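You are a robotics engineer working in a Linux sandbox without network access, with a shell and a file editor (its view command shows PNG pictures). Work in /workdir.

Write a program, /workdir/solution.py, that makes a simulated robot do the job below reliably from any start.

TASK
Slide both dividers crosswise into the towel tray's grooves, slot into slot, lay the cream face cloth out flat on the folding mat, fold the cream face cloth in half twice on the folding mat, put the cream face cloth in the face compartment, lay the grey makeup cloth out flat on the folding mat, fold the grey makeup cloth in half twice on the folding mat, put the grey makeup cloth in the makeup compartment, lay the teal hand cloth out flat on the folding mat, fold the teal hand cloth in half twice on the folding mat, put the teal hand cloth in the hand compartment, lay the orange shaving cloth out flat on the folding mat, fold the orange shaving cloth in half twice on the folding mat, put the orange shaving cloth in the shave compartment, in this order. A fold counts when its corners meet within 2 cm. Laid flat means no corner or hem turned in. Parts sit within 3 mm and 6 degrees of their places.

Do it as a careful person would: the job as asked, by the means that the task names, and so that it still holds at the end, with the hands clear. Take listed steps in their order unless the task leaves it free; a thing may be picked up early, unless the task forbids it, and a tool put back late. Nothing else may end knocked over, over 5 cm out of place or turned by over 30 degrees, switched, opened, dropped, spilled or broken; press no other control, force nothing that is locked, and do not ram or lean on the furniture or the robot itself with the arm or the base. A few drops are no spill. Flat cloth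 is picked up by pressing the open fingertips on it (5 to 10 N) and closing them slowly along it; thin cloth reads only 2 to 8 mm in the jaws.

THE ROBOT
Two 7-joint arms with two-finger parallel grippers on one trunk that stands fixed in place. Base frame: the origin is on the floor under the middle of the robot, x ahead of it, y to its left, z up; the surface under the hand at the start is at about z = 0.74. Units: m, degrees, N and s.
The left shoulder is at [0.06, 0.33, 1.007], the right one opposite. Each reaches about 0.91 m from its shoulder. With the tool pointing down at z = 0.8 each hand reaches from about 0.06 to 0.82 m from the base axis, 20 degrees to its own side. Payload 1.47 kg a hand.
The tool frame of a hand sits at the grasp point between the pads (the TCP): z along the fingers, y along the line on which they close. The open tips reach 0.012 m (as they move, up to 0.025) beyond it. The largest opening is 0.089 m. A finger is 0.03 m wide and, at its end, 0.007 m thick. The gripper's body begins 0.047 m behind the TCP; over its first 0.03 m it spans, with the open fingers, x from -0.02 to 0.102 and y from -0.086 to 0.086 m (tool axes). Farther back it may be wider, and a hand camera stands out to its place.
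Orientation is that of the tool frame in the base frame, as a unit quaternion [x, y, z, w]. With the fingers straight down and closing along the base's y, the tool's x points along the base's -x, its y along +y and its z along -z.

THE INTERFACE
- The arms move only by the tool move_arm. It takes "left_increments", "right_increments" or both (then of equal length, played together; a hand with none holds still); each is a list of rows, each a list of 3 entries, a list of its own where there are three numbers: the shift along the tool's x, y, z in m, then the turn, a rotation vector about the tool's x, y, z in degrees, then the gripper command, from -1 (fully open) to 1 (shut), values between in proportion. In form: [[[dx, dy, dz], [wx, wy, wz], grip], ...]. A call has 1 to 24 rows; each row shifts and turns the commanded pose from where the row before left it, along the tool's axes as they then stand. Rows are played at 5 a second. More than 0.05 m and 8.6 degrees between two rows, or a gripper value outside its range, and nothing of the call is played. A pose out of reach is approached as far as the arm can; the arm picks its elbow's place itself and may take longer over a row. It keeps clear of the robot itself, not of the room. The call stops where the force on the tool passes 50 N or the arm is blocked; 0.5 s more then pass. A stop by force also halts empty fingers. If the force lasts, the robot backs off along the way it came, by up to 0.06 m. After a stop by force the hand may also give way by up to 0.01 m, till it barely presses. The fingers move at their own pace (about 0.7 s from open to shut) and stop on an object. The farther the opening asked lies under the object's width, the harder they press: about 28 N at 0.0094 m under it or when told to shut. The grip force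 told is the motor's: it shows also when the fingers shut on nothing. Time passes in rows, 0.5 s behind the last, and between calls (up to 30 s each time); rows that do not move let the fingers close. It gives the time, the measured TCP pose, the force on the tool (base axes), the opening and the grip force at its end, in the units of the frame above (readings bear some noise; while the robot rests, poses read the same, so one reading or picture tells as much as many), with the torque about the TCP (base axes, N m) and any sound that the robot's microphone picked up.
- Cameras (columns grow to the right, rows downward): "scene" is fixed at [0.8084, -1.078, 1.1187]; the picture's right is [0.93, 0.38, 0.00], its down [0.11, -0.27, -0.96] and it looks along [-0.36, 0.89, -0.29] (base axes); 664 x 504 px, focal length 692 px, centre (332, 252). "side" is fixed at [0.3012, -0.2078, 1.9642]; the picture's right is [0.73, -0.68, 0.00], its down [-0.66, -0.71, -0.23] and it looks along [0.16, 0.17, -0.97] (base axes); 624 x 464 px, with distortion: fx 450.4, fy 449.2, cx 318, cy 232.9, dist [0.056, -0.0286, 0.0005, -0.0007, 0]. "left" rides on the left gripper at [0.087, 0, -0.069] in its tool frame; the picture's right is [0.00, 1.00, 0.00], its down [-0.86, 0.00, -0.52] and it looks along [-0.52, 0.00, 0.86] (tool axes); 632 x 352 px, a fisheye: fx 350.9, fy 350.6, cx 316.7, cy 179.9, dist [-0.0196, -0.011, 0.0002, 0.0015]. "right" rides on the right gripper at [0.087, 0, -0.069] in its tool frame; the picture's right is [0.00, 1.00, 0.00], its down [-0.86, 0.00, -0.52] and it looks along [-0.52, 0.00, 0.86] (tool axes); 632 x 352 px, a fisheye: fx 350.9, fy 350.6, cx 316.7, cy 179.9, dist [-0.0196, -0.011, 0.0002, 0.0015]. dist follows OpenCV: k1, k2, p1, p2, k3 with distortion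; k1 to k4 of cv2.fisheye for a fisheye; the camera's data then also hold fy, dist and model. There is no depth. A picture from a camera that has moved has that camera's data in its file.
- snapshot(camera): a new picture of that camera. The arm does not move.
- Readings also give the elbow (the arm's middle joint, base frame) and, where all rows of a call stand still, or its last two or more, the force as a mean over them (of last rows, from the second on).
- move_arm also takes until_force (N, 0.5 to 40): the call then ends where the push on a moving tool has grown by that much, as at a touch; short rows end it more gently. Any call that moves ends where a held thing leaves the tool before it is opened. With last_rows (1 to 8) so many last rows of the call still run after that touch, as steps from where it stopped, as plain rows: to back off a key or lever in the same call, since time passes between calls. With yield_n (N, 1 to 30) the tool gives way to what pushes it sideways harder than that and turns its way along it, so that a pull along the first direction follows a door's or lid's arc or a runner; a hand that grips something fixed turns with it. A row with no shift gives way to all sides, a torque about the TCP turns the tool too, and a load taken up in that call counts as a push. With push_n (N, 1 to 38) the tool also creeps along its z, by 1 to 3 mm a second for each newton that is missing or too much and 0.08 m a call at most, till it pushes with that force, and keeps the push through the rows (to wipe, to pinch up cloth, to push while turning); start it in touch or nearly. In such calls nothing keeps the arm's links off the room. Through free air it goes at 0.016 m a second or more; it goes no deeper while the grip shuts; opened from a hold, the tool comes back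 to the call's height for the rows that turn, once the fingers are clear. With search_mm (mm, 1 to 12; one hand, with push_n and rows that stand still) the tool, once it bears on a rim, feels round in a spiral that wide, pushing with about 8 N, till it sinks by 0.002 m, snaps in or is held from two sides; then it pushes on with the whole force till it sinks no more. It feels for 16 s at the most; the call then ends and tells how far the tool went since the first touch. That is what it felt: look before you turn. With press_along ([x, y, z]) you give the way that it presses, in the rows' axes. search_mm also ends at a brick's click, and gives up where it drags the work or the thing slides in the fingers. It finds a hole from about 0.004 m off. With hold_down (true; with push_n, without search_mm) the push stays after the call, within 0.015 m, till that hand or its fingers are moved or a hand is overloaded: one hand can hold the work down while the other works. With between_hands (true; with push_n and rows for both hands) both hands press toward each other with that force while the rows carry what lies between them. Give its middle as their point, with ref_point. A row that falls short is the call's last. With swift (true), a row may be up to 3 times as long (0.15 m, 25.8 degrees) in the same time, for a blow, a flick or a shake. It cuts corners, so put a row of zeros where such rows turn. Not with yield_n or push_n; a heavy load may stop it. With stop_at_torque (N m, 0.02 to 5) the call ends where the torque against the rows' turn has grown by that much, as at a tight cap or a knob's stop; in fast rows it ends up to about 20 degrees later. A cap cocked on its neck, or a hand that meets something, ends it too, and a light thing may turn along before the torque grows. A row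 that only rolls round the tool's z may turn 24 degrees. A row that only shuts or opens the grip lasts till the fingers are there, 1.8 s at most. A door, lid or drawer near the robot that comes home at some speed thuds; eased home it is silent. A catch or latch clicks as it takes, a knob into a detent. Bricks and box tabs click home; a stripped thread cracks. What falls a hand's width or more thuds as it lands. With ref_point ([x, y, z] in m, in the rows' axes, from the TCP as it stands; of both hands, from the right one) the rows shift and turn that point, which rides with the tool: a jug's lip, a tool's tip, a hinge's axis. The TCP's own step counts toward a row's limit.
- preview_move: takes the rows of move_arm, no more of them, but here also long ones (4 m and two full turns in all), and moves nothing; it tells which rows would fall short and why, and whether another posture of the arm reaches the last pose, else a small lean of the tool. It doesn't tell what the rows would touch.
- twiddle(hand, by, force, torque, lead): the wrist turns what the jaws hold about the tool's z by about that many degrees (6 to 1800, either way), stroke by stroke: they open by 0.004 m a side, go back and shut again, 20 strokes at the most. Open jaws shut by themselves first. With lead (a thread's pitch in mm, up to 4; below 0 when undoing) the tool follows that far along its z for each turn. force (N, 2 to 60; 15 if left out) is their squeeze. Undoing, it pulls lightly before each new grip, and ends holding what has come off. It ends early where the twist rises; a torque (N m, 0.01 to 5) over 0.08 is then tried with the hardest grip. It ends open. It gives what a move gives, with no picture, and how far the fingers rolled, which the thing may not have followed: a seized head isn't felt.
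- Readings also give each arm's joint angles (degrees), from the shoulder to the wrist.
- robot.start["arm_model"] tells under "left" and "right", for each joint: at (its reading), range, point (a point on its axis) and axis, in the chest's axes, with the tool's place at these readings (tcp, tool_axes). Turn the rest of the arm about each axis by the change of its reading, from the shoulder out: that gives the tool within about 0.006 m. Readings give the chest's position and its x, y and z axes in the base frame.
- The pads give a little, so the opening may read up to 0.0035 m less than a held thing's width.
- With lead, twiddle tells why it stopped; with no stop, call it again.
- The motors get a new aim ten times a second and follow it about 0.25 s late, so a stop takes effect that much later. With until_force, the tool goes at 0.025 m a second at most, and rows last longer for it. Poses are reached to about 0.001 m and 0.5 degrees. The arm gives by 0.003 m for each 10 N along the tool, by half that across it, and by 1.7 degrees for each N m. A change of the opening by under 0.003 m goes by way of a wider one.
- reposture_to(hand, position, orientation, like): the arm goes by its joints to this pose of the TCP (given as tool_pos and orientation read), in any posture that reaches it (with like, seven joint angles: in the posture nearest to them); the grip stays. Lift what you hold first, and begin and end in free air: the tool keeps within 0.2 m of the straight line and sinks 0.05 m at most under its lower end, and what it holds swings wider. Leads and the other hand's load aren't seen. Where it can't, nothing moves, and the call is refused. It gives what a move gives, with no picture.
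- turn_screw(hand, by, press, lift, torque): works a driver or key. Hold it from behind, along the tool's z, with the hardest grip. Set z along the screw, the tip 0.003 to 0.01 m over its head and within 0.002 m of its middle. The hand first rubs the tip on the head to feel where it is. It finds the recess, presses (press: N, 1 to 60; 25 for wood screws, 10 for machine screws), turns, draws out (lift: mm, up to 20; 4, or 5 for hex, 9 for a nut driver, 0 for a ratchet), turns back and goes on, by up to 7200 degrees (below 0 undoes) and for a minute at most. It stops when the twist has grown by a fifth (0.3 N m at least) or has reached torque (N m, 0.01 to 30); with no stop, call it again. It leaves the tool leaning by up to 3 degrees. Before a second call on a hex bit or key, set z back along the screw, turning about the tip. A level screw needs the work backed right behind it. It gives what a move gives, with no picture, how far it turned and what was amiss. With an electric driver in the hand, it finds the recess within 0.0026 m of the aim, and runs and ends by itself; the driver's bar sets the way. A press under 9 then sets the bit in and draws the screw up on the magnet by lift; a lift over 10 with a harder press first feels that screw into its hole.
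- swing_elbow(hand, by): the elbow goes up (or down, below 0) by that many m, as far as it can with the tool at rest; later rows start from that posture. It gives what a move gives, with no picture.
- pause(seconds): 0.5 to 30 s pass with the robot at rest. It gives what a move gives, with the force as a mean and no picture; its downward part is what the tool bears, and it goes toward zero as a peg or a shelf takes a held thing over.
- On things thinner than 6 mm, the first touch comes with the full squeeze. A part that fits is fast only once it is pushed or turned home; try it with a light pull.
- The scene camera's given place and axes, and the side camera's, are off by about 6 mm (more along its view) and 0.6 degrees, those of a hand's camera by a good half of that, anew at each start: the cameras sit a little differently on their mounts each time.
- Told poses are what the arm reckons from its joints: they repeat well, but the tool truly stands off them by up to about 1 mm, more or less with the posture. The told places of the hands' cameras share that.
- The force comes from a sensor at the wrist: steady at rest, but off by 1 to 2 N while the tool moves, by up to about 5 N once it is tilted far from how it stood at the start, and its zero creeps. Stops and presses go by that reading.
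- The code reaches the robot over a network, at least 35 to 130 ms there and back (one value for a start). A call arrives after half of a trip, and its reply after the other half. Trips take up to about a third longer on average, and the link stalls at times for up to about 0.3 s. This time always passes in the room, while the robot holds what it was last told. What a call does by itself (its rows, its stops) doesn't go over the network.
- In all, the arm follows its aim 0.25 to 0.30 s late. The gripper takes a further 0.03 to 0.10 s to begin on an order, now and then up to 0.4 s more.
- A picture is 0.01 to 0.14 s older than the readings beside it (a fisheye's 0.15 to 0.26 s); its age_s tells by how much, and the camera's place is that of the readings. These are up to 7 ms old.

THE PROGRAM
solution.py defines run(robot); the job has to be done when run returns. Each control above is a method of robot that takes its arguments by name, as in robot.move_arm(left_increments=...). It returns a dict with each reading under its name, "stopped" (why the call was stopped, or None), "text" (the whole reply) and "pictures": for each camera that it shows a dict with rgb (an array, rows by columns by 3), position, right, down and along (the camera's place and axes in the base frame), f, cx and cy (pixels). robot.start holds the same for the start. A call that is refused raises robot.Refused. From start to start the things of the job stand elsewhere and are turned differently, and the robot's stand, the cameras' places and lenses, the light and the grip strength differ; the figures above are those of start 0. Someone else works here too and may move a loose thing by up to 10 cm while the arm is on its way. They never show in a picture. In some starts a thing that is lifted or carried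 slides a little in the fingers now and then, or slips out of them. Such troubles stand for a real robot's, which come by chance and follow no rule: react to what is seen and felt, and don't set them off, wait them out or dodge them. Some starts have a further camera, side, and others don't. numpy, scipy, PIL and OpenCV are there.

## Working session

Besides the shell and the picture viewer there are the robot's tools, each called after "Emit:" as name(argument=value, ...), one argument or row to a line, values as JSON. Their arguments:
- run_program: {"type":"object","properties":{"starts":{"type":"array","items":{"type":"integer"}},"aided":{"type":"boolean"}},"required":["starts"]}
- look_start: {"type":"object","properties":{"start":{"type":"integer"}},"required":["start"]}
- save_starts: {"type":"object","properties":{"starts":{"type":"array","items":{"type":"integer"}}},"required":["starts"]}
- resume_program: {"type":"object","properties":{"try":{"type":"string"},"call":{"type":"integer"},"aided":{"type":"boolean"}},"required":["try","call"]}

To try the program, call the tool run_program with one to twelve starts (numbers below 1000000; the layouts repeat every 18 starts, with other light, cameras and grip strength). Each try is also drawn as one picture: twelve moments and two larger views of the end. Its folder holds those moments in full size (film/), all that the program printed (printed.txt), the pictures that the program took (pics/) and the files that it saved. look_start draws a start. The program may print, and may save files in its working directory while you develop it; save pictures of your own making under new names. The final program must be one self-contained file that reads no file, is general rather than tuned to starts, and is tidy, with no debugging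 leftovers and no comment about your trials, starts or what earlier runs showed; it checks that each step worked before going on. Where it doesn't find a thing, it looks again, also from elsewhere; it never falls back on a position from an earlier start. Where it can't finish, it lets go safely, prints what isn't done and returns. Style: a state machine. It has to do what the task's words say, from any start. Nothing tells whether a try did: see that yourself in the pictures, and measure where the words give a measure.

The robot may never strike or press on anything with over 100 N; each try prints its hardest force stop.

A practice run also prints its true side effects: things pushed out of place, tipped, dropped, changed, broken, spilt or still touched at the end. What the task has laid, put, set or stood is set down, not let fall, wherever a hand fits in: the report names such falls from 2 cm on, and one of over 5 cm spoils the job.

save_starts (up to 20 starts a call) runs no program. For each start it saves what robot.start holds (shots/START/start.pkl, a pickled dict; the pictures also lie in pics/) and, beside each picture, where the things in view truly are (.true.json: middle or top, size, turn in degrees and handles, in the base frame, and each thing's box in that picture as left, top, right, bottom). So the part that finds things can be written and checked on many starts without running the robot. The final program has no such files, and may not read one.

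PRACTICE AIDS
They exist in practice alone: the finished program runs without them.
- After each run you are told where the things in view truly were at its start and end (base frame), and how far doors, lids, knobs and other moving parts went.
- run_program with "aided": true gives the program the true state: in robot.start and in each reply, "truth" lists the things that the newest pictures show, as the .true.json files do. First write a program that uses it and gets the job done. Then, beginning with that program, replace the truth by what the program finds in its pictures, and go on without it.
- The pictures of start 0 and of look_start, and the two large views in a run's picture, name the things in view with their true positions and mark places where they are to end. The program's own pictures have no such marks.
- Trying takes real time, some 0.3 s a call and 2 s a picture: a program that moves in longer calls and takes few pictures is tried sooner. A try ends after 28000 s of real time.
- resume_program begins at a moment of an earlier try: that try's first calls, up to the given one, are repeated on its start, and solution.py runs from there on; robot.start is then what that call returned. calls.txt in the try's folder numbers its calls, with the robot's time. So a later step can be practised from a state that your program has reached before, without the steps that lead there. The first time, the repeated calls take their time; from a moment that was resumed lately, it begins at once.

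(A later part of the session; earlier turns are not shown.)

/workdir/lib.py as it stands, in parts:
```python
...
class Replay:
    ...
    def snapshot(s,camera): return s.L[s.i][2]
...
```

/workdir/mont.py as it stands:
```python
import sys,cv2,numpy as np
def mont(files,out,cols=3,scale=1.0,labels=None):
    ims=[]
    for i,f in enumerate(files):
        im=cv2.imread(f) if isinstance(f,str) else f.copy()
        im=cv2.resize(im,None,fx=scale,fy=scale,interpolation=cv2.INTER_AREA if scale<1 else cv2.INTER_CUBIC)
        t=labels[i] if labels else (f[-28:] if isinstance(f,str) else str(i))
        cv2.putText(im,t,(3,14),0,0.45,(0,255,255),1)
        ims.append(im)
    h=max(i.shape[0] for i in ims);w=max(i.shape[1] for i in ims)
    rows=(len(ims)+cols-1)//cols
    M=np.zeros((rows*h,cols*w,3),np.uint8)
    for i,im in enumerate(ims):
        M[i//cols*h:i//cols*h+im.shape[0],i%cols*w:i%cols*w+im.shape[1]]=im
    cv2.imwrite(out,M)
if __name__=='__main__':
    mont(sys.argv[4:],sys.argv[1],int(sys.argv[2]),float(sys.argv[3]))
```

```bash
cd /workdir && python - <<'E'
from mont import mont
from PIL import Image
import numpy as np
d='runs/052_start4024/pics/'
n=['048_right','050_right','057_right','066_right','069_right','071_right']
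mont([np.array(Image.open(d+x+'.png').convert('RGB')) for x in n],'v/a.png',2,1.0,n)
E
```

```text
(no output)
```

View /workdir/v/a.png

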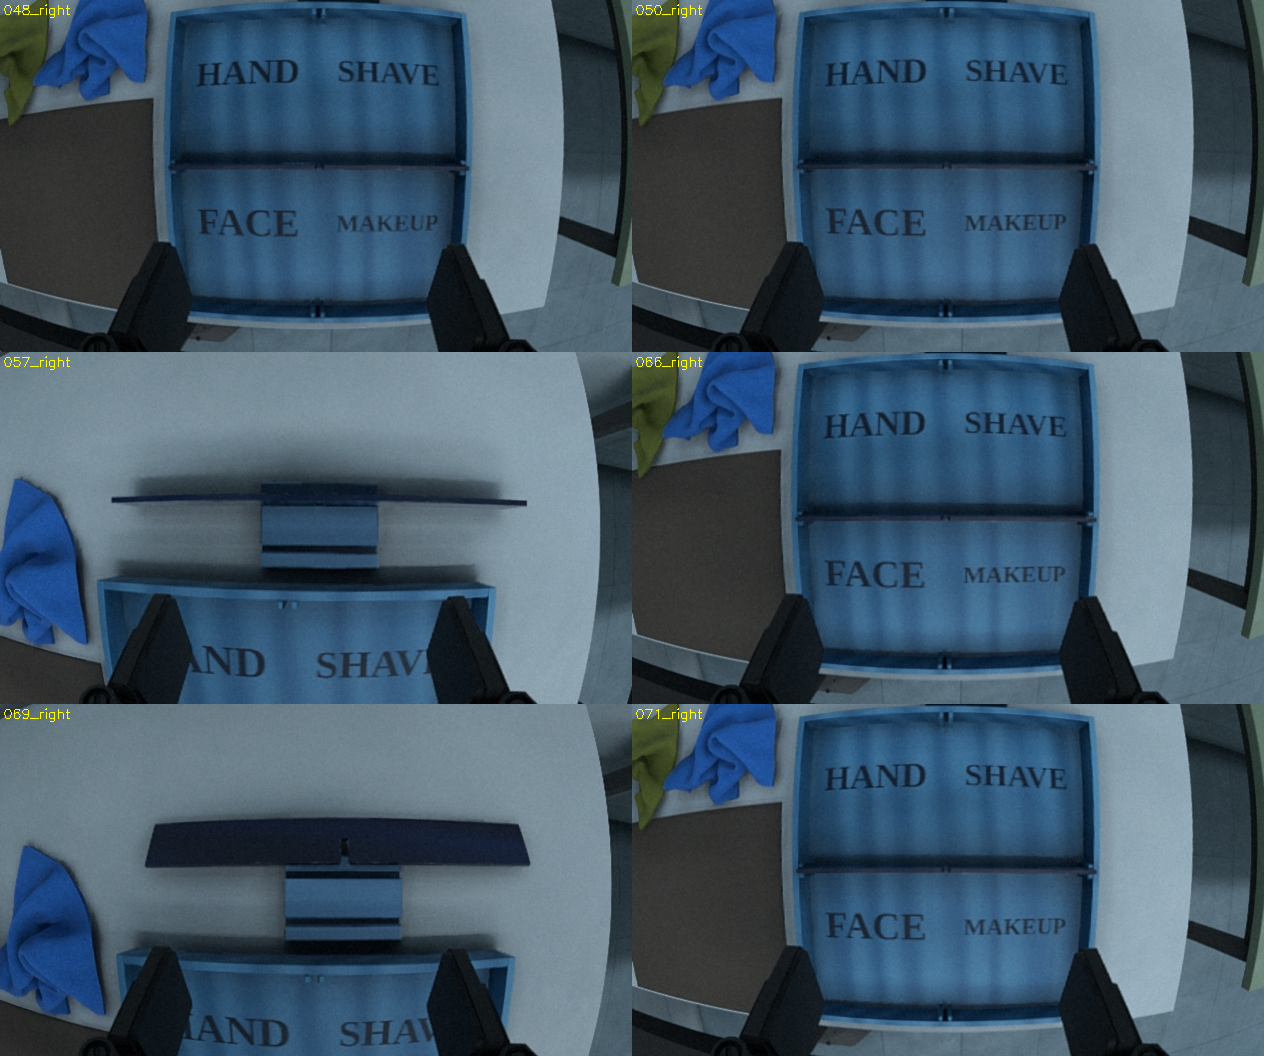

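```bash
cd /workdir && cat > solution.py <<'E'
def run(robot):
    print(robot.start["text"][:1200])
    print(robot.start["stopped"])
    robot.snapshot(camera="scene")
    robot.snapshot(camera="right")
E
cat src/b_motion*; cat src/a_head*
```

```text
# ---------------------------------------------------------------- motion

def pose(xy, z, az, width, lean=(0.0, 0.0)):
    """A hand's state: fingertip place, azimuth of its camera side, lean of the fingers (degrees toward x, y), opening."""
    return np.array([xy[0], xy[1], z, az, lean[0], lean[1], width], float)


def changed(p, xy=None, z=None, az=None, width=None, lean=None):
    return pose(p[:2] if xy is None else xy, p[2] if z is None else z, p[3] if az is None else az,
                p[6] if width is None else width, p[4:6] if lean is None else lean)


def shifted(p, xy=(0.0, 0.0), z=0.0, **others):
    return changed(p, xy=p[:2] + xy, z=p[2] + z, **others)


def backed(p, by):
    """The pose drawn back along its fingers."""
    return p - np.r_[rotation_of(p).apply([0, 0, by]), 0, 0, 0, 0]


def rotation_of(p):
    return Rotation.from_rotvec([p[5], -p[4], 0], degrees=True) * Rotation.from_euler("xz", [180, p[3]], degrees=True)


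def tip_reach(width):
    """How far the fingertips stand beyond the TCP; they swing on links of 55 mm."""
    return np.sqrt(0.055 ** 2 - (width / 2 - 0.009) ** 2) - 0.030


def tcp_of(p):
    return p[:3] - rotation_of(p).apply([0, 0, tip_reach(p[6])])


def camera_pose(xy, z, az, lean=0.0):
    """The pose of the open hand that brings its camera to a place."""
    p = pose(xy, z, az, FULL_OPEN, lean * direction(az))
    return p - np.r_[rotation_of(p).apply(CAMERA_FROM_TIPS), 0, 0, 0, 0]


def grip_command(width):
    return float(np.clip(1 - 2 * width / FULL_OPEN, -1, 1))


class Arm:
    """Kinematics of one arm."""

    def __init__(self, start, hand):
        model = start["arm_model"][hand]
        axes, origin = np.array(start["chest axes"]).T, np.array(start["chest position"])
        self.at, self.range = np.array(model["at"]), np.array(model["range"])
        self.points = np.array(model["point"]) @ axes.T + origin
        self.axes = np.array([unit(axes @ a) for a in model["axis"]])
        self.tcp = axes @ model["tcp"] + origin
        self.tool = Rotation.from_matrix(axes @ np.array(model["tool_axes"]).T).as_matrix()
        self.shoulder = self.points[0, :2]

    def forward(self, joints):
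        turn, shift, points, axes = np.eye(3), np.zeros(3), [], []
        steps = Rotation.from_rotvec(self.axes * np.radians(joints - self.at)[:, None]).as_matrix()
        for point, axis, step in zip(self.points, self.axes, steps):
            points.append(turn @ point + shift)
            axes.append(turn @ axis)
            shift, turn = shift + turn @ (point - step @ point), turn @ step
        return turn @ self.tcp + shift, turn @ self.tool, np.array(points), np.array(axes)

    def posture(self, p, swing):
        """Joint angles that reach a pose with the elbow up, or swung aside by so many degrees of the first joint."""
        goal = rotation_of(p).as_matrix()
        rest = np.array([self.outward(p[:2]) * self.axes[0, 2] + swing, 10, -swing, 100, 0, 70, 0])
        joints = rest.copy()
        for i in range(60):
            tcp, tool, points, axes = self.forward(joints)
            error = np.r_[tcp_of(p) - tcp, 0.3 * Rotation.from_matrix(goal @ tool.T).as_rotvec()]
            jac = np.vstack([np.cross(axes, tcp - points).T, 0.3 * axes.T])
            inverse = jac.T @ np.linalg.inv(jac @ jac.T + 1e-4 * np.eye(6))
            step = np.degrees(inverse @ error)
            if i < 45:
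                step += (np.eye(7) - inverse @ jac) @ ((rest - joints) * [0.1, 0.02, 0.2, 0.02, 0.05, 0.05, 0.02])
            step *= min(1.0, 15 / (np.abs(step).max() + 1e-9))
            joints = np.clip(joints + step, self.range[:, 0] + 5, self.range[:, 1] - 5)
        return joints

    def outward(self, xy):
        return heading(np.asarray(xy) - self.shoulder)

    def azimuth(self, xy, az, period=360.0):
        """The azimuth equal to az (up to the period) that is nearest to the middle of the wrist's range."""
        return self.outward(xy) + wrap(az - self.outward(xy), period)

    def lean(self, xy, z=MAT_Z, wanted=(0.0, 0.0)):
        """The lean of the fingers, nearest to the wanted one, with which the arm reaches a place."""
        reach = np.asarray(xy) - self.shoulder
        leans = wanted + np.outer(np.arange(0, 70, 0.5), unit(reach))
        fingers = Rotation.from_rotvec(leans @ [[0, -1, 0], [1, 0, 0]], degrees=True).apply([0, 0, -1])
        stretch = np.linalg.norm(lifted(xy, z) - HAND_LENGTH * fingers - self.points[0], axis=1)
        lean = leans[np.maximum(stretch, ARM_LENGTH - 0.06 * np.clip(z - MAT_Z, 0, 0.15)).argmin()]
        nearest = np.sqrt(max(FOLDED_LENGTH ** 2 - (z + HAND_LENGTH - self.points[0, 2]) ** 2, 0))
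        too_near = np.degrees((nearest - np.linalg.norm(reach)) / HAND_LENGTH) + lean @ unit(reach)
        return lean - unit(reach) * max(too_near, 0)

    def reaching(self, p):
        return changed(p, lean=self.lean(p[:2], p[2], p[4:6]))

    def overhead(self, xy, z, az=None, lean=28.0):
        """A pose from which the camera looks down on a place."""
        az = self.outward(xy) if az is None else az
        place = xy - 0.04 * direction(az)
        limit = 0.69 + 0.25 * np.sin(np.radians(lean)) * (direction(az) @ unit(place - self.shoulder))
        place = self.shoulder + unit(place - self.shoulder) * np.clip(distance(place, self.shoulder), 0.22, limit)
        return pose(place, z, az, FULL_OPEN, lean * direction(az))


class Hands:
    """Moves both hands along straight legs between poses and keeps track of what was commanded."""

    def __init__(self, robot):
        self.robot, self.reading = robot, robot.start
        self.arms = {hand: Arm(robot.start, hand) for hand in HANDS}
        self.at = {}
        for hand in HANDS:
            self.resync(hand, 0.0 if self.width(hand) < 0.015 else self.width(hand))

    def width(self, hand):
        return self.reading[hand + "_grip_width"]

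    def force(self, hand):
        return np.array(self.reading[hand + "_force"])

    def torque(self, hand):
        return np.array(self.reading[hand + "_ft_torque"])

    def holds(self, hand):
        return self.at[hand][6] == 0 and 0.0008 < self.width(hand) < 0.026

    def position(self, hand):
        return self.reading[hand + "_tool_pos"] + self.rotation(hand).apply([0, 0, tip_reach(self.width(hand))])

    def rotation(self, hand):
        return Rotation.from_quat(self.reading[hand + "_orientation"])

    def measured(self, hand):
        place, turn = self.position(hand), self.rotation(hand)
        fingers = turn.apply([0, 0, 1])
        lean = unit(fingers[:2]) * np.degrees(np.arctan2(np.linalg.norm(fingers[:2]), -fingers[2]))
        upright = Rotation.from_rotvec([lean[1], -lean[0], 0], degrees=True).inv() * turn
        az = self.arms[hand].azimuth(place[:2], heading(upright.apply([1, 0, 0])))
        return pose(place, place[2], az, self.width(hand), lean)

    def resync(self, hand, width):
        self.at[hand] = changed(self.measured(hand), width=width)

    def reposture(self, hand, goal, swing=0.0):
        with suppress(self.robot.Refused):
            self.reading = self.robot.reposture_to(
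                hand=hand, position=tcp_of(goal).tolist(), orientation=rotation_of(goal).as_quat().tolist(),
                like=self.arms[hand].posture(goal, swing).tolist())
            self.at[hand] = changed(goal, width=self.at[hand][6])

    def travel(self, **goals):
        """Brings hands to their goals by way of the free air above the table; tells whether they got there."""
        goals = {hand: self.arms[hand].reaching(p) for hand, p in goals.items()}
        legs = [{hand: changed(p, z=max(p[2], CLEAR_Z)) for hand, p in goals.items()}]
        if min(self.at[hand][2] for hand in goals) < CLEAR_Z - 0.01:
            legs.insert(0, {hand: changed(self.at[hand], z=max(self.at[hand][2], CLEAR_Z)) for hand in goals})
        if any(self.holds(hand) for hand in goals):
            self.carry(*legs, goals, goals)
        else:
            self.move(*legs, dict(goals, step=0.04), goals, swift=True)
        for hand, goal in goals.items():
            if not self.arrived(hand, goal) or (self.wound_up(hand) and not self.holds(hand)):
                self.move({hand: changed(self.at[hand], z=max(self.at[hand][2], CLEAR_Z + 0.06))})
                self.reposture(hand, self.arms[hand].reaching(changed(goal, z=max(goal[2], CLEAR_Z + 0.06))))
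                self.move({hand: goal})
            self.resync(hand, goal[6])
        return all(self.arrived(hand, goal, slack=2) for hand, goal in goals.items())

    def wound_up(self, hand):
        """Whether the first joint, which the third can undo, has drifted far from the way that the arm points."""
        arm = self.arms[hand]
        return abs(self.reading[hand + "_joint angles"][0] * arm.axes[0, 2] - arm.outward(self.at[hand][:2])) > 60

    def arrived(self, hand, goal, slack=1):
        return (distance(self.reading[hand + "_tool_pos"], tcp_of(goal)) < 0.006 * slack
                and (self.rotation(hand) * rotation_of(goal).inv()).magnitude() < np.radians(4) * slack)

    def move(self, *legs, **options):
        """Each leg maps hands to poses; "step" is its pace in m a row and "rows" its least length.

        Returns whether the whole way was played."""
        used = [hand for hand in HANDS if any(hand in leg for leg in legs)]
        pace, turn_pace = (0.07, 20.0) if options.get("swift") else (0.046, 8.2)
        track = {hand: [self.at[hand]] for hand in used}
        for leg in legs:
            spans = {hand: self.arms[hand].reaching(leg[hand]) - track[hand][-1] if hand in leg else np.zeros(7)
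                     for hand in used}
            count = int(np.ceil(max([leg.get("rows", 1)] + [max(
                np.linalg.norm(s[:3]) / leg.get("step", pace),
                (np.linalg.norm(s[3:6]) + 0.3 * min(abs(s[3]), np.linalg.norm(s[4:6]))) / turn_pace)
                for s in spans.values()])))
            for hand in used:
                first = track[hand][-1]
                track[hand] += [first + spans[hand] * (k + 1) / count for k in range(count)]
        rows = [dict(zip(used, poses)) for poses in zip(*track.values())][1:]
        self.play({hand: track[hand][:25] for hand in used}, options)
        stop, short, done = self.reading["stopped"], self.fell_short(), 24
        if stop:
            if "left the tool" not in stop or any(self.at[hand][6] == 0 for hand in used):
                return False
            done = int(re.search(r"\d+", stop)[0]) - 1
        elif short:
            done = int(re.search(r"\d+", short)[0])
            if any(distance(self.reading[hand + "_tool_pos"], tcp_of(p)) > 0.012 for hand, p in rows[done - 1].items()):
                return False
        return not rows[done:] or self.move(*rows[done:], **options)

    def fell_short(self):
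        return next((text for key, text in self.reading.items() if "out of reach" in key), None)

    def carry(self, *legs, **options):
        if not self.move(*legs, **options):
            raise Interrupted

    def play(self, track, options):
        rows = {}
        for hand, poses in track.items():
            turns = [rotation_of(p) for p in poses]
            rows[hand + "_increments"] = [
                [ra.inv().apply(tcp_of(b) - tcp_of(a)).round(6).tolist(),
                 (ra.inv() * rb).as_rotvec(degrees=True).round(4).tolist(), grip_command(b[6])]
                for a, b, ra, rb in zip(poses, poses[1:], turns, turns[1:])]
        self.reading = self.robot.move_arm(**rows, **options)
        for hand, poses in track.items():
            self.at[hand] = poses[-1]
            if self.reading["stopped"] or self.fell_short():
                self.resync(hand, poses[-1][6])
            elif "push_n" in options:
                fingers = rotation_of(poses[-1]).apply([0, 0, 1])
                crept = (self.position(hand) - poses[-1][:3] - 0.0003 * self.force(hand)) @ fingers
                self.at[hand] = poses[-1] + np.r_[crept * fingers, 0, 0, 0, 0]


"""Fits the two dividers into the towel tray, then lays out, folds and stows the four cloths."""
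import re
from collections import Counter
from contextlib import suppress
from enum import Enum, auto

import cv2
import numpy as np
from scipy import ndimage, optimize
from scipy.spatial.transform import Rotation

HANDS = ("left", "right")
SIDE = {"left": 1, "right": -1}
FULL_OPEN, ARM_LENGTH, FOLDED_LENGTH, HAND_LENGTH = 0.089, 0.711, 0.215, 0.272
TABLE_Z, MAT_Z, FLOOR_Z, RIM_Z, DIVIDER_Z = 0.740, 0.743, 0.745, 0.780, 0.789
CLEAR_Z = 0.85
CAMERA_FROM_TIPS = (0.087, 0.0, -0.081)
SLABS = {"mat": ((0.1495, 0.1845), MAT_Z), "tray": ((0.1865, 0.1765), RIM_Z)}
SURFACES = {"mat": ("mat",), "tray": ("tray", "wall")}
DIVIDERS = {"short": 0.334, "long": 0.354}
DIVIDER_HEIGHT, GRIP_DEPTH, SWAY = 0.045, 0.021, 0.003
GRIP_OFFSET = {"short": 0.0, "long": 0.025}
CLOTH_SIDE, CORNER_GAP, REFOLDS = 0.255, 0.0195, 6
COMPARTMENTS = {"cream": "face", "grey": "makeup", "teal": "hand", "orange": "shave"}

# Where a divider's leading end is dipped, try after try: ahead of its seat and to the left of it.
DIP_OFFSETS = ((-0.0035, -0.0016), (-0.0045, -0.0036), (-0.0045, 0.0), (-0.0028, -0.0016), (-0.005, -0.005),
               (-0.006, -0.0016), (-0.003, 0.0018))

# For each fold: how deep the hem is taken, how far beyond the fingertips it lies once smoothed out,
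# and how far to the side it is laid to make up for the shift of the upper layers in the next step.
HALF_DEPTH, HALF_OVERHANG, HALF_LEAD = 0.022, {"left": 0.006, "right": 0.010}, 0.009
QUARTER_DEPTH, QUARTER_OVERHANG, QUARTER_LEAD = 0.0345, 0.020, -0.0055

# For stowing: how deep and how far from its corners the folded cloth is taken, how far the hand leans as it lets go,
# and by how many degrees the cloth, held off its middle, trails askew.
STOW_DEPTH, STOW_OFFSET, STOW_LEAN, STOW_SKEW = 0.064, 0.028, 27, 9

# Colours relative to the table: log brightness, red over green, yellow over blue.
TONES = {
    "table": (-0.10, 0.00, 0.00), "mat": (-0.80, -0.11, -0.28), "tray": (-0.45, 0.22, 0.45),
    "cream": (-0.10, 0.03, 0.115), "grey": (-0.50, -0.025, -0.135), "teal": (-0.55, -0.67, -0.41),
    "orange": (-0.75, 0.55, 0.80), "wall": (-1.30, 0.37, 0.79), "divider": (-1.30, 0.19, 0.06),
}


class Trouble(Exception):
    """A step that cannot be completed."""


class Interrupted(Exception):
    """A move that ended early, as when a held thing slips out."""


def unit(v):
    v = np.asarray(v, float)
    return v / (np.linalg.norm(v) + 1e-12)


def heading(v):
    return float(np.degrees(np.arctan2(v[1], v[0])))


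def direction(degrees):
    return np.array([np.cos(np.radians(degrees)), np.sin(np.radians(degrees))])


def left_of(v):
    return np.array([-v[1], v[0]])


def wrap(degrees, period=360.0):
    return (degrees + period / 2) % period - period / 2


def distance(a, b):
    return float(np.linalg.norm(np.asarray(a) - np.asarray(b)))


def extent(points):
    """The largest distance between two of the points."""
    return max(distance(a, b) for a in points for b in points)


def meeting(a, way_a, b, way_b):
    """Where two lines, each given by a point and a direction, cross."""
    return a + way_a * ((b - a) @ left_of(way_b)) / (way_a @ left_of(way_b) + 1e-9)


def lifted(xy, z):
    return np.concatenate([xy, np.full(np.shape(xy)[:-1] + (1,), z)], -1)


def other(hand):
    return "right" if hand == "left" else "left"
```

Emit:
resume_program(
  try="052_start4024",
  call=49,
  aided=true,
)

```text
start 4024: the program ran to its end; ended at 87 s after 2 calls; force stops 0; side effects: towel divider is still touched; picture: runs/053_start4024/film.png
truly, at the start (base frame, m): short tray divider middle [0.695, -0.47, 0.766], turned -90.0 degrees; long tray divider middle [0.735, -0.47, 0.766], turned -90.0 degrees; cream face cloth middle [0.39, 0.271, 0.76], its own corners [[0.324, 0.208, 0.745], [0.406, 0.234, 0.743], [0.486, 0.24, 0.744], [0.332, 0.389, 0.75]], 36% lying open; folding mat top [0.415, -0.05, 0.743], turned -90.0 degrees; face compartment top [0.389, -0.355, 0.745], turned -90.0 degrees; grey makeup cloth middle [0.688, 0.335, 0.759], its own corners [[0.761, 0.271, 0.743], [0.722, 0.358, 0.742], [0.709, 0.426, 0.747], [0.578, 0.26, 0.748]], 36% lying open; makeup compartment top [0.389, -0.526, 0.745], turned -90.0 degrees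; teal hand cloth middle [0.686, 0.085, 0.759], its own corners [[0.694, 0.181, 0.758], [0.75, 0.092, 0.743], [0.549, 0.059, 0.747], [0.768, 0.001, 0.746]], 39% lying open; hand compartment top [0.57, -0.355, 0.745], turned -90.0 degrees; orange shaving cloth middle [0.649, -0.137, 0.759], its own corners [[0.595, -0.063, 0.743], [0.577, -0.164, 0.744], [0.587, -0.221, 0.743], [0.771, -0.101, 0.748]], 38% lying open; shave compartment top [0.57, -0.526, 0.745], turned -90.0 degrees; bamboo towel tray middle [0.48, -0.44, 0.76], turned -90.0 degrees
truly, at the end (base frame, m): short tray divider middle [0.478, -0.446, 0.767], turned -90.0 degrees; long tray divider middle [0.734, -0.47, 0.767], turned -90.0 degrees; cream face cloth middle [0.39, 0.271, 0.76], its own corners [[0.324, 0.208, 0.745], [0.406, 0.234, 0.743], [0.486, 0.24, 0.744], [0.332, 0.389, 0.75]], 36% lying open; folding mat top [0.415, -0.05, 0.743], turned -90.0 degrees; face compartment top [0.387, -0.359, 0.745], turned -90.0 degrees; grey makeup cloth middle [0.688, 0.335, 0.759], its own corners [[0.761, 0.271, 0.743], [0.722, 0.358, 0.742], [0.709, 0.426, 0.747], [0.578, 0.26, 0.748]], 36% lying open; makeup compartment top [0.387, -0.53, 0.745], turned -90.0 degrees; teal hand cloth middle [0.686, 0.085, 0.759], its own corners [[0.694, 0.181, 0.758], [0.75, 0.092, 0.743], [0.549, 0.059, 0.747], [0.768, 0.001, 0.746]], 39% lying open; hand compartment top [0.568, -0.36, 0.745], turned -90.0 degrees; orange shaving cloth middle [0.649, -0.137, 0.759], its own corners [[0.595, -0.063, 0.743], [0.577, -0.164, 0.744], [0.587, -0.221, 0.743], [0.771, -0.101, 0.748]], 38% lying open; shave compartment top [0.568, -0.531, 0.745], turned -90.0 degrees; bamboo towel tray middle [0.478, -0.445, 0.76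], turned -90.0 degrees
time: 86.5
left_tool_pos: [0.4759, -0.1418, 1.0108]
left_orientation: [0.692, 0.696, -0.135, 0.135]
left_force: [0.0, -0.3, 0.2]
left_ft_torque: [0.04, 0.0, 0.01]
left_grip_width: 0.0889
left_finger_force: 0.1
left_joint angles: [28.4, 18.9, 18.2, 92.3, 11.8, 54.4, 129.6]
left_elbow: [0.177, 0.2481, 1.268]
right_tool_pos: [0.7336, -0.445, 0.7936]
right_orientation: [-0.707, 0.707, -0.002, 0.002]
right_force: [1.1, 0.2, 1.6]
right_ft_torque: [-0.06, -0.08, 0.0]
right_grip_width: 0.0049
right_finger_force: 26.8
right_joint angles: [0.6, 55.5, -17.5, 64.1, 16.3, 62.3, 72.8]
right_elbow: [0.3301, -0.343, 1.1321]
right joints allow a turn about the tool's z of: [110.0, -270.0]
chest position: [0.0001, -0.0002, 1.0069]
chest axes: [[1.0, 0.0, 0.0], [0.0, 1.0, 0.0], [0.0, 0.0, 1.0]]
None
```

Emit:
resume_program(
  try="052_start4024",
  call=50,
  aided=true,
)

```text
start 4024: the program ran to its end; ended at 88 s after 2 calls; force stops 0; side effects: towel divider is still touched; picture: runs/054_start4024/film.png
truly, at the start (base frame, m): short tray divider middle [0.695, -0.47, 0.766], turned -90.0 degrees; long tray divider middle [0.735, -0.47, 0.766], turned -90.0 degrees; cream face cloth middle [0.39, 0.271, 0.76], its own corners [[0.324, 0.208, 0.745], [0.406, 0.234, 0.743], [0.486, 0.24, 0.744], [0.332, 0.389, 0.75]], 36% lying open; folding mat top [0.415, -0.05, 0.743], turned -90.0 degrees; face compartment top [0.389, -0.355, 0.745], turned -90.0 degrees; grey makeup cloth middle [0.688, 0.335, 0.759], its own corners [[0.761, 0.271, 0.743], [0.722, 0.358, 0.742], [0.709, 0.426, 0.747], [0.578, 0.26, 0.748]], 36% lying open; makeup compartment top [0.389, -0.526, 0.745], turned -90.0 degrees; teal hand cloth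 middle [0.686, 0.085, 0.759], its own corners [[0.694, 0.181, 0.758], [0.75, 0.092, 0.743], [0.549, 0.059, 0.747], [0.768, 0.001, 0.746]], 39% lying open; hand compartment top [0.57, -0.355, 0.745], turned -90.0 degrees; orange shaving cloth middle [0.649, -0.137, 0.759], its own corners [[0.595, -0.063, 0.743], [0.577, -0.164, 0.744], [0.587, -0.221, 0.743], [0.771, -0.101, 0.748]], 38% lying open; shave compartment top [0.57, -0.526, 0.745], turned -90.0 degrees; bamboo towel tray middle [0.48, -0.44, 0.76], turned -90.0 degrees
truly, at the end (base frame, m): short tray divider middle [0.478, -0.446, 0.767], turned -90.0 degrees; long tray divider middle [0.733, -0.47, 0.843], turned -90.0 degrees; cream face cloth middle [0.39, 0.271, 0.76], its own corners [[0.324, 0.208, 0.745], [0.406, 0.234, 0.743], [0.486, 0.24, 0.744], [0.332, 0.389, 0.75]], 36% lying open; folding mat top [0.415, -0.05, 0.743], turned -90.0 degrees; face compartment top [0.387, -0.359, 0.745], turned -90.0 degrees; grey makeup cloth middle [0.688, 0.335, 0.759], its own corners [[0.761, 0.271, 0.743], [0.722, 0.358, 0.742], [0.709, 0.426, 0.747], [0.578, 0.26, 0.748]], 36% lying open; makeup compartment top [0.387, -0.53, 0.745], turned -90.0 degrees; teal hand cloth middle [0.686, 0.085, 0.759], its own corners [[0.694, 0.181, 0.758], [0.75, 0.092, 0.743], [0.549, 0.059, 0.747], [0.768, 0.001, 0.746]], 39% lying open; hand compartment top [0.568, -0.36, 0.745], turned -90.0 degrees; orange shaving cloth middle [0.649, -0.137, 0.759], its own corners [[0.595, -0.063, 0.743], [0.577, -0.164, 0.744], [0.587, -0.221, 0.743], [0.771, -0.101, 0.748]], 38% lying open; shave compartment top [0.568, -0.531, 0.745], turned -90.0 degrees; bamboo towel tray middle [0.478, -0.445, 0.76], turned -90.0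 degrees
time: 88.2
left_tool_pos: [0.4759, -0.1419, 1.0107]
left_orientation: [0.692, 0.696, -0.135, 0.135]
left_force: [0.0, 0.1, 0.5]
left_ft_torque: [0.01, 0.0, 0.01]
left_grip_width: 0.0889
left_finger_force: 0.1
left_joint angles: [28.4, 18.9, 18.2, 92.3, 11.8, 54.4, 129.6]
left_elbow: [0.177, 0.2481, 1.268]
right_tool_pos: [0.7321, -0.4458, 0.8689]
right_orientation: [-0.706, 0.708, -0.001, 0.001]
right_force: [-0.8, 0.3, -1.3]
right_ft_torque: [-0.04, -0.1, -0.02]
right_grip_width: 0.0049
right_finger_force: 26.8
right_joint angles: [0.3, 50.8, -18.3, 59.8, 15.0, 71.4, 73.7]
right_elbow: [0.3191, -0.345, 1.1541]
right joints allow a turn about the tool's z of: [110.0, -270.0]
chest position: [0.0001, -0.0002, 1.0069]
chest axes: [[1.0, 0.0, 0.0], [0.0, 1.0, 0.0], [0.0, 0.0, 1.0]]
None
```

Emit:
resume_program(
  try="052_start4024",
  call=51,
  aided=true,
)

```text
start 4024: the program ran to its end; ended at 91 s after 2 calls; force stops 0; side effects: none; picture: runs/055_start4024/film.png
truly, at the start (base frame, m): short tray divider middle [0.695, -0.47, 0.766], turned -90.0 degrees; long tray divider middle [0.735, -0.47, 0.766], turned -90.0 degrees; cream face cloth middle [0.39, 0.271, 0.76], its own corners [[0.324, 0.208, 0.745], [0.406, 0.234, 0.743], [0.486, 0.24, 0.744], [0.332, 0.389, 0.75]], 36% lying open; folding mat top [0.415, -0.05, 0.743], turned -90.0 degrees; face compartment top [0.389, -0.355, 0.745], turned -90.0 degrees; grey makeup cloth middle [0.688, 0.335, 0.759], its own corners [[0.761, 0.271, 0.743], [0.722, 0.358, 0.742], [0.709, 0.426, 0.747], [0.578, 0.26, 0.748]], 36% lying open; makeup compartment top [0.389, -0.526, 0.745], turned -90.0 degrees; teal hand cloth middle [0.686, 0.085, 0.759], its own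 corners [[0.694, 0.181, 0.758], [0.75, 0.092, 0.743], [0.549, 0.059, 0.747], [0.768, 0.001, 0.746]], 39% lying open; hand compartment top [0.57, -0.355, 0.745], turned -90.0 degrees; orange shaving cloth middle [0.649, -0.137, 0.759], its own corners [[0.595, -0.063, 0.743], [0.577, -0.164, 0.744], [0.587, -0.221, 0.743], [0.771, -0.101, 0.748]], 38% lying open; shave compartment top [0.57, -0.526, 0.745], turned -90.0 degrees; bamboo towel tray middle [0.48, -0.44, 0.76], turned -90.0 degrees
truly, at the end (base frame, m): short tray divider middle [0.478, -0.446, 0.767], turned -90.0 degrees; long tray divider middle [0.714, -0.461, 0.758], turned -86.0 degrees; cream face cloth middle [0.39, 0.271, 0.76], its own corners [[0.324, 0.208, 0.745], [0.406, 0.234, 0.743], [0.486, 0.24, 0.744], [0.332, 0.389, 0.75]], 36% lying open; folding mat top [0.415, -0.05, 0.743], turned -90.0 degrees; face compartment top [0.387, -0.359, 0.745], turned -90.0 degrees; grey makeup cloth middle [0.688, 0.335, 0.759], its own corners [[0.761, 0.271, 0.743], [0.722, 0.358, 0.742], [0.709, 0.426, 0.747], [0.578, 0.26, 0.748]], 36% lying open; makeup compartment top [0.387, -0.53, 0.745], turned -90.0 degrees; teal hand cloth middle [0.686, 0.085, 0.759], its own corners [[0.694, 0.181, 0.758], [0.75, 0.092, 0.743], [0.549, 0.059, 0.747], [0.768, 0.001, 0.746]], 39% lying open; hand compartment top [0.568, -0.36, 0.745], turned -90.0 degrees; orange shaving cloth middle [0.649, -0.137, 0.759], its own corners [[0.595, -0.063, 0.743], [0.577, -0.164, 0.744], [0.587, -0.221, 0.743], [0.771, -0.101, 0.748]], 38% lying open; shave compartment top [0.568, -0.531, 0.745], turned -90.0 degrees; bamboo towel tray middle [0.478, -0.445, 0.76], turned -90.0 degrees
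time: 90.5
left_tool_pos: [0.4767, -0.1426, 1.0114]
left_orientation: [0.692, 0.696, -0.135, 0.135]
left_force: [-0.2, -0.4, 0.3]
left_mean force: [-0.04, -0.19, 0.48]
left_ft_torque: [0.07, -0.04, 0.02]
left_grip_width: 0.0889
left_finger_force: 0.0
left_joint angles: [28.4, 19.2, 18.2, 91.9, 11.7, 54.6, 129.6]
left_elbow: [0.1781, 0.247, 1.2669]
right_tool_pos: [0.4514, -0.446, 1.0511]
right_orientation: [0.976, -0.001, 0.217, 0.0]
right_force: [-0.3, 0.6, -0.1]
right_mean force: [-1.23, 0.55, 0.11]
right_ft_torque: [-0.09, -0.04, -0.04]
right_grip_width: 0.0889
right_finger_force: 0.0
right_joint angles: [2.0, -33.8, -18.8, 140.9, -5.0, 47.1, -13.3]
right_elbow: [-0.0611, -0.3511, 1.2781]
left joints allow a turn about the tool's z of: [340.0, -50.0]
right joints allow a turn about the tool's z of: [240.0, -200.0]
chest position: [0.0001, -0.0002, 1.0069]
chest axes: [[1.0, -0.0001, 0.0], [0.0001, 1.0, 0.0], [0.0, 0.0, 1.0]]
None
```

```bash
cd /workdir && sed -n 1,187p src/g_job*; sed -n 263,360p src/g_job*
```

```text
# ---------------------------------------------------------------- the job

SURVEY_POSES = {hand: pose((0.5, 0.3 * side - 0.03), 1.17, 0, FULL_OPEN, (28, 0)) for hand, side in SIDE.items()}
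LOOK_SHIFTS = ((0.0, 0.0), (-0.08, 0.15), (-0.08, -0.15), (0.08, 0.0))


class State(Enum):
    SURVEY = auto()
    TAKE_DIVIDER = auto()
    INSERT_DIVIDER = auto()
    REGRIP_DIVIDER = auto()
    SEAT_DIVIDER = auto()
    FIND_CLOTH = auto()
    DRAW_OUT = auto()
    FISH_OUT = auto()
    CLEAR_MAT = auto()
    OPEN_UP = auto()
    INSPECT = auto()
    SPREAD = auto()
    SLIDE = auto()
    FOLD_ONCE = auto()
    CHECK_HALF = auto()
    FOLD_AGAIN = auto()
    CHECK_QUARTER = auto()
    STOW = auto()
    CHECK_STOWED = auto()
    UNFOLD = auto()
    RECOVER = auto()
    NEXT_ITEM = auto()
    REVIEW = auto()
    DONE = auto()


class Job:
    """The state machine: each state has a method of its name, which returns the next state."""

    def __init__(self, robot):
        self.robot = robot
        self.hands = Hands(robot)
        self.arms = self.hands.arms
        self.eyes = Eyes(robot, self.hands)
        self.todo = list(DIVIDERS) + list(COMPARTMENTS)
        self.visits, self.dips = Counter(), Counter()
        self.quarters, self.stands, self.places, self.gaps = {}, {}, {}, {}
        self.watched = self.watch_pose = self.mat_views = None
        self.cloth = self.pair = self.corners = self.frame = self.tops = self.handle = None
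        self.spreads = self.slides = self.misses = 0

    @property
    def item(self):
        return self.todo[0]

    @property
    def mat(self):
        return self.eyes.slabs["mat"]

    @property
    def tray(self):
        return self.eyes.slabs["tray"]

    def run(self):
        state = State.SURVEY
        try:
            while state is not State.DONE:
                state = self.step(state)
        except Trouble as reason:
            left = [f"the {item} divider" if item in DIVIDERS else f"the {item} cloth" for item in self.todo]
            print("Not done:", ", ".join(left) or "the last check", "-", reason)
        finally:
            self.withdraw()

    def step(self, state):
        key = state, len(self.todo)
        self.visits[key] += 1
        if self.visits[key] > {State.INSPECT: 80, State.SPREAD: 45}.get(state, 24):
            raise Trouble(f"no success at the step {state.name.lower()}")
        try:
            return getattr(self, state.name.lower())()
        except (Interrupted, self.robot.Refused):
            return state if state in (State.SURVEY, State.REVIEW) else State.RECOVER

    def tries(self, state):
        return self.visits[state, len(self.todo)]

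    def next_item(self):
        self.todo.pop(0)
        if not self.todo:
            return State.REVIEW
        return State.TAKE_DIVIDER if self.item in DIVIDERS else State.CLEAR_MAT

    def withdraw(self):
        """Sets down what is still held and takes the hands clear."""
        hands = self.hands
        holding = [hand for hand in HANDS if self.hands.holds(hand)]
        with suppress(Interrupted):
            if holding and self.item in DIVIDERS:
                self.stand_on_mat()
            elif holding:
                hands.move({hand: changed(hands.at[hand], z=MAT_Z + 0.03) for hand in holding}, until_force=8)
        hands.move({hand: changed(hands.at[hand], width=max(hands.at[hand][6], 0.025)) for hand in HANDS})
        hands.travel(**{hand: changed(hands.at[hand], z=max(hands.at[hand][2], 1.0)) for hand in HANDS})

    # ------------------------------------------------------------ looking

    def aside(self, hand):
        """Where a hand waits while the other one works on the mat."""
        return pose(self.mat.at(0.02, 0.42 * SIDE[hand]), 1.03, 60 * SIDE[hand], FULL_OPEN)

    def step_aside(self, hand):
        if not self.hands.arrived(hand, self.aside(hand)):
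            self.hands.travel(**{hand: self.aside(hand)})

    def look_at_table(self, shift=(0.0, 0.0)):
        return self.eyes.look(*HANDS, **{hand: shifted(SURVEY_POSES[hand], shift) for hand in HANDS})

    def look_at_mat(self, ahead=0.0, height=0.335):
        return self.eyes.look(*HANDS, **{hand: pose(self.mat.at(ahead, 0.125 * side), MAT_Z + height, 90 * side,
                                                    FULL_OPEN, (0, 8 * side)) for hand, side in SIDE.items()})

    def above_tray(self, az):
        return self.arms["right"].overhead(self.tray.centre + 0.02 * direction(az), 1.04, az, 25)

    def look_at_tray(self, az, **others):
        """Measures the tray from above with the right hand's camera, following it if it was moved."""
        width = 0 if self.hands.holds("right") else FULL_OPEN
        for _ in range(4):
            before = self.tray.centre
            view, = self.eyes.look("right", right=changed(self.above_tray(az), width=width), **others)
            if self.eyes.update("tray", [view]) and distance(before, self.tray.centre) < 0.02:
                return view
        raise Trouble("the tray isn't in sight")

    def beside_tray(self):
        """A pose from which the left hand's camera watches the tray."""
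        return pose(self.tray.centre + (0, 0.30), 1.0, 90, FULL_OPEN, (0, -22))

    def watch_tray(self):
        """The tray as the left hand's camera sees it, or None if it is far from its place."""
        misfit, seen = fit_slab(self.tray, "tray", [self.eyes.snap("left")])
        return seen if misfit < 0.012 and distance(seen.centre, self.tray.centre) < 0.018 else None

    def tray_stayed(self):
        before, now = self.watched, self.watch_tray()
        return before and now and distance(before.centre, now.centre) < 0.006 and abs(before.yaw - now.yaw) < 1.2

    def survey(self):
        for hand in sorted(HANDS, key=lambda h: SIDE[h] * self.hands.at[h][1]):
            self.hands.reposture(hand, SURVEY_POSES[hand])
        views = self.look_at_table(LOOK_SHIFTS[(self.tries(State.SURVEY) - 1) % len(LOOK_SHIFTS)])
        if not all(self.eyes.update(name, views, afresh=True) for name in SLABS):
            return State.SURVEY
        views += self.look_at_mat()
        views += self.eyes.look(*HANDS, left=self.arms["left"].overhead(self.mat.centre, 1.0, -80),
                                right=self.above_tray(-90))
        views += self.eyes.look("right", left=self.beside_tray(), right=self.above_tray(0))
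        for az in (90, 150 + self.arms["right"].outward(self.tray.centre)):
            views += self.eyes.look("right", right=self.above_tray(az))
        self.eyes.update("tray", views[-4:], afresh=True)
        self.eyes.calibrate(views)
        if any(fit_slab(slab, name, views)[0] > 0.003 for name, slab in self.eyes.slabs.items()):
            return State.SURVEY
        self.eyes.mark_table()
        self.quarters = read_labels(views[-3], self.tray)
        self.stands = dict.fromkeys(DIVIDERS, self.eyes.spot_dividers(views[:2]))
        self.note_cloths(views[:2])
        return State.TAKE_DIVIDER

    def note_cloths(self, views):
        grid = table_grid(0.76)
        rgb = composite(views, grid)
        for colour in COMPARTMENTS:
            blob = grid.blob(shows(rgb, colour) & (self.eyes.table.outside(grid.xy) < -0.01), 0.04)
            self.places[colour] = grid.xy[blob].mean(0) if blob.any() else None

    # ------------------------------------------------------------ dividers

    def groove_azimuth(self):
        """The hand's azimuth along the grooves of the divider whose turn it is."""
        return wrap(self.tray.yaw + 90 * (self.item == "short") + 35, 180) - 35

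    def aim_at_tray(self):
        """Measures the tray with the hand turned as it will be for the divider, and begins to watch it."""
        self.look_at_tray(self.groove_azimuth(), left=self.beside_tray())
        if distance(self.hands.at["left"][:2], self.beside_tray()[:2]) > 0.02:
            self.hands.travel(left=self.beside_tray())
        self.watched, self.watch_pose = self.watch_tray(), self.hands.at["left"]

        hover, dipped = holding(0, RIM_Z + 0.02, 5), RIM_Z - 0.014
        hands.carry(dict(right=changed(hands.at["right"], xy=hover["right"])), hover, dict(hover, left=self.watch_pose))
        if not self.tray_stayed():
            self.aim_at_tray()
            return State.INSERT_DIVIDER
        hands.resync("right", 0)
        self.dips[self.item] += 1
        free = hands.torque("right")
        entered = hands.move(hover, *wiggle((0, RIM_Z, 5), (0, dipped, 5), 2), until_force=7)
        torque = hands.torque("right") - free
        self.note("dip", entered, torque)
        if not entered or torque[:2] @ direction(self.groove_azimuth() + 90) < -0.14:
            return State.REGRIP_DIVIDER
        for push in (0.009, 0.006, 0.003):  # less far where the tray can't give way
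            if hands.move(holding(push - 0.004, dipped, 4, step=0.002),
                          *wiggle((push - 0.0025, dipped, 2.5), (push, dipped, 0), 2), until_force=12):
                break
        self.note("level", hands.force("right"), hands.torque("right") - free)
        hands.move(holding(push - 0.0005, FLOOR_Z - 0.002, 0, step=0.005), until_force=8)
        height = hands.position("right")[2] + GRIP_DEPTH - DIVIDER_Z
        self.note("down", height, hands.force("right"))
        if height > 0.014 and hands.holds("right"):
            return State.REGRIP_DIVIDER
        hands.move(dict(right=changed(hands.at["right"], width=0.02)))
        return State.SEAT_DIVIDER

    def regrip_divider(self):
        """Stands the divider on the mat, which sets it level again, so that it can be taken anew."""
        if not self.hands.holds("right"):
            raise Interrupted
        self.stand_on_mat()
        return State.TAKE_DIVIDER

    def stand_on_mat(self):
        hands, place = self.hands, self.mat.at(0.03, 0.03)
        hands.carry(dict(right=changed(hands.at["right"], z=0.845), step=0.015))
        self.step_aside("left")
        az = self.mat.yaw - 90
        over = pose(place - GRIP_OFFSET[self.item] * direction(az), 0.845, az, 0)
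        hands.carry(dict(right=changed(over, xy=hands.at["right"])), dict(right=over),
                    dict(right=changed(over, z=0.81), step=0.025))
        hands.move(dict(right=changed(over, z=MAT_Z + 0.005), step=0.005), until_force=8)
        loose = shifted(hands.at["right"], z=0.003, width=0.009)
        hands.move(dict(right=loose, rows=4), dict(right=changed(loose, width=0.019), rows=2),
                   dict(right=shifted(loose, z=0.06, width=0.019), step=0.02))
        self.stands[self.item] = place, az

    def note(self, *what):
        pass

    def seat_divider(self):
        """Presses the divider home near both ends, which also measures its height, and looks at it."""
        hands, az = self.hands, self.groove_azimuth()
        middle, heights = hands.at["right"][:2] + GRIP_OFFSET[self.item] * direction(az), []
        for side in (1, -1):
            over = pose(middle + 0.11 * side * direction(az), DIVIDER_Z + 0.035, az, 0)
            hands.move(dict(right=changed(hands.at["right"], z=over[2]), step=0.02), dict(right=over, rows=3))
            hands.move(dict(right=changed(over, z=DIVIDER_Z + 0.014), step=0.005),
                       dict(right=changed(over, z=DIVIDER_Z - 0.008), step=0.002), until_force=6)
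            heights.append(hands.position("right")[2] - DIVIDER_Z)
        self.note("seat", np.round(heights, 4))
        view = self.look_at_tray(0)
        if np.abs(heights).max() < 0.004 and self.divider_sits(self.item, view):
            return State.NEXT_ITEM
        self.stands[self.item] = middle, az
        return State.REGRIP_DIVIDER if max(heights) > -0.004 and self.lift_divider(middle, az) else State.TAKE_DIVIDER

    def divider_sits(self, name, view):
        """Whether the divider's top edge, less yellow than the tray, runs along the tray's middle line."""
        strip = Grid(self.tray.centre, (0.15, 0.02), DIVIDER_Z, yaw=self.tray.yaw + 90 * (name == "short"))
        halves = np.array([np.nanmedian(half, 0) for half in np.array_split(tones(view.sample(strip.points))[..., 2], 2)])
        dips = ndimage.uniform_filter1d(np.percentile(halves, 70, axis=1)[:, None] - halves, 5)
        self.note("sits", dips.max(1), dips.argmax(1) - 20)
        return dips.max(1).min() > 0.09 and np.abs(dips.argmax(1) - 20).max() <= 4

    # ------------------------------------------------------------ gripping cloth

    def pinch(self, **poses):
        """Presses the open fingertips on the cloth and closes them along it; after a miss they begin farther apart."""
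        hands = self.hands
        start = {hand: backed(changed(p, width=p[6] + 0.008 * min(self.misses, 2)), 0.010) for hand, p in poses.items()}
        shut = {hand: changed(p, width=0) for hand, p in start.items()}
        twisted = {hand: changed(p, az=p[3] + 1.5) for hand, p in shut.items()}
        closing = dict(start, rows=3), dict(twisted, rows=5), dict(shut, rows=3)
        pressed = hands.travel(**start) and hands.move(*closing, push_n=7)
        self.note("pinch", *[hands.width(hand) for hand in poses])
        self.misses = 0 if pressed and all(map(hands.holds, poses)) else self.misses + 1
        if self.misses:
            raise Interrupted

    def scoop(self, edges, inward, depth, thickness, least):
        """Takes all layers at an edge: one fingertip presses on them while the other closes in from the mat.

        edges maps each hand to its place on the edge and its azimuth. Jaws that hold less than the least width
        have missed a layer and let go again. Returns whether the cloth is held."""
        def closing(share, **pace):
            leg = {}
            for hand, (edge, az) in edges.items():
```

```bash
cd /workdir && cp final_052.py solution.py && grep -n "def recover" -A32 src/g_job*; cat runs/055_start4024/calls.txt | tail -8
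```

```text
404:    def recover(self):
405-        """Sets down on the mat whatever is still held after a broken-off move."""
406-        holding = [hand for hand in HANDS if self.hands.holds(hand)]
407-        if self.item in DIVIDERS:
408-            if holding:
409-                return State.REGRIP_DIVIDER
410-            self.stands[self.item] = self.hands.at["right"][:2], self.hands.at["right"][3]
411-            return State.TAKE_DIVIDER
412-        hands = self.hands
413-        raised = [hand for hand in holding if hands.at[hand][2] > MAT_Z + 0.04]
414-        if len(raised) == 2:
415-            self.lay_down(distance(hands.at["left"][:2], hands.at["right"][:2]), 0.23)
416-            return State.INSPECT
417-        if raised:
418-            self.step_aside(other(raised[0]))
419-            self.trail(raised[0], hands.at[raised[0]][3])
420-            return State.OPEN_UP
421-        shut = [hand for hand in HANDS if hands.at[hand][6] == 0] or HANDS
422-        self.places[self.item] = np.mean([hands.at[hand][:2] for hand in shut], 0)
423-        self.let_go(shut, np.zeros(2), width=0.05)
424-        return State.INSPECT if self.mat.outside(self.places[self.item]) < 0.02 else State.FIND_CLOTH
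425-
426-    # ------------------------------------------------------------ laying out
427-
428-    def intruder(self, depth):
429-        """The colour and outline of another cloth that reaches so deep onto the mat, or None."""
430-        for colour in self.todo[1:] if self.tries(State.CLEAR_MAT) < 12 else ():
431-            cloth = self.eyes.cloth(colour, self.mat_views, self.mat.centre)
432-            if cloth and self.mat.outside(cloth.points).min() < -depth:
433-                return colour, cloth
434-        return None
435-
436-    def clear_mat(self):
46 79.5 s snapshot
47 81.8 s move_arm
48 85.0 s move_arm
49 86.5 s move_arm
50 88.2 s move_arm
51 90.5 s move_arm
52 90.5 s snapshot
53 90.6 s snapshot
```

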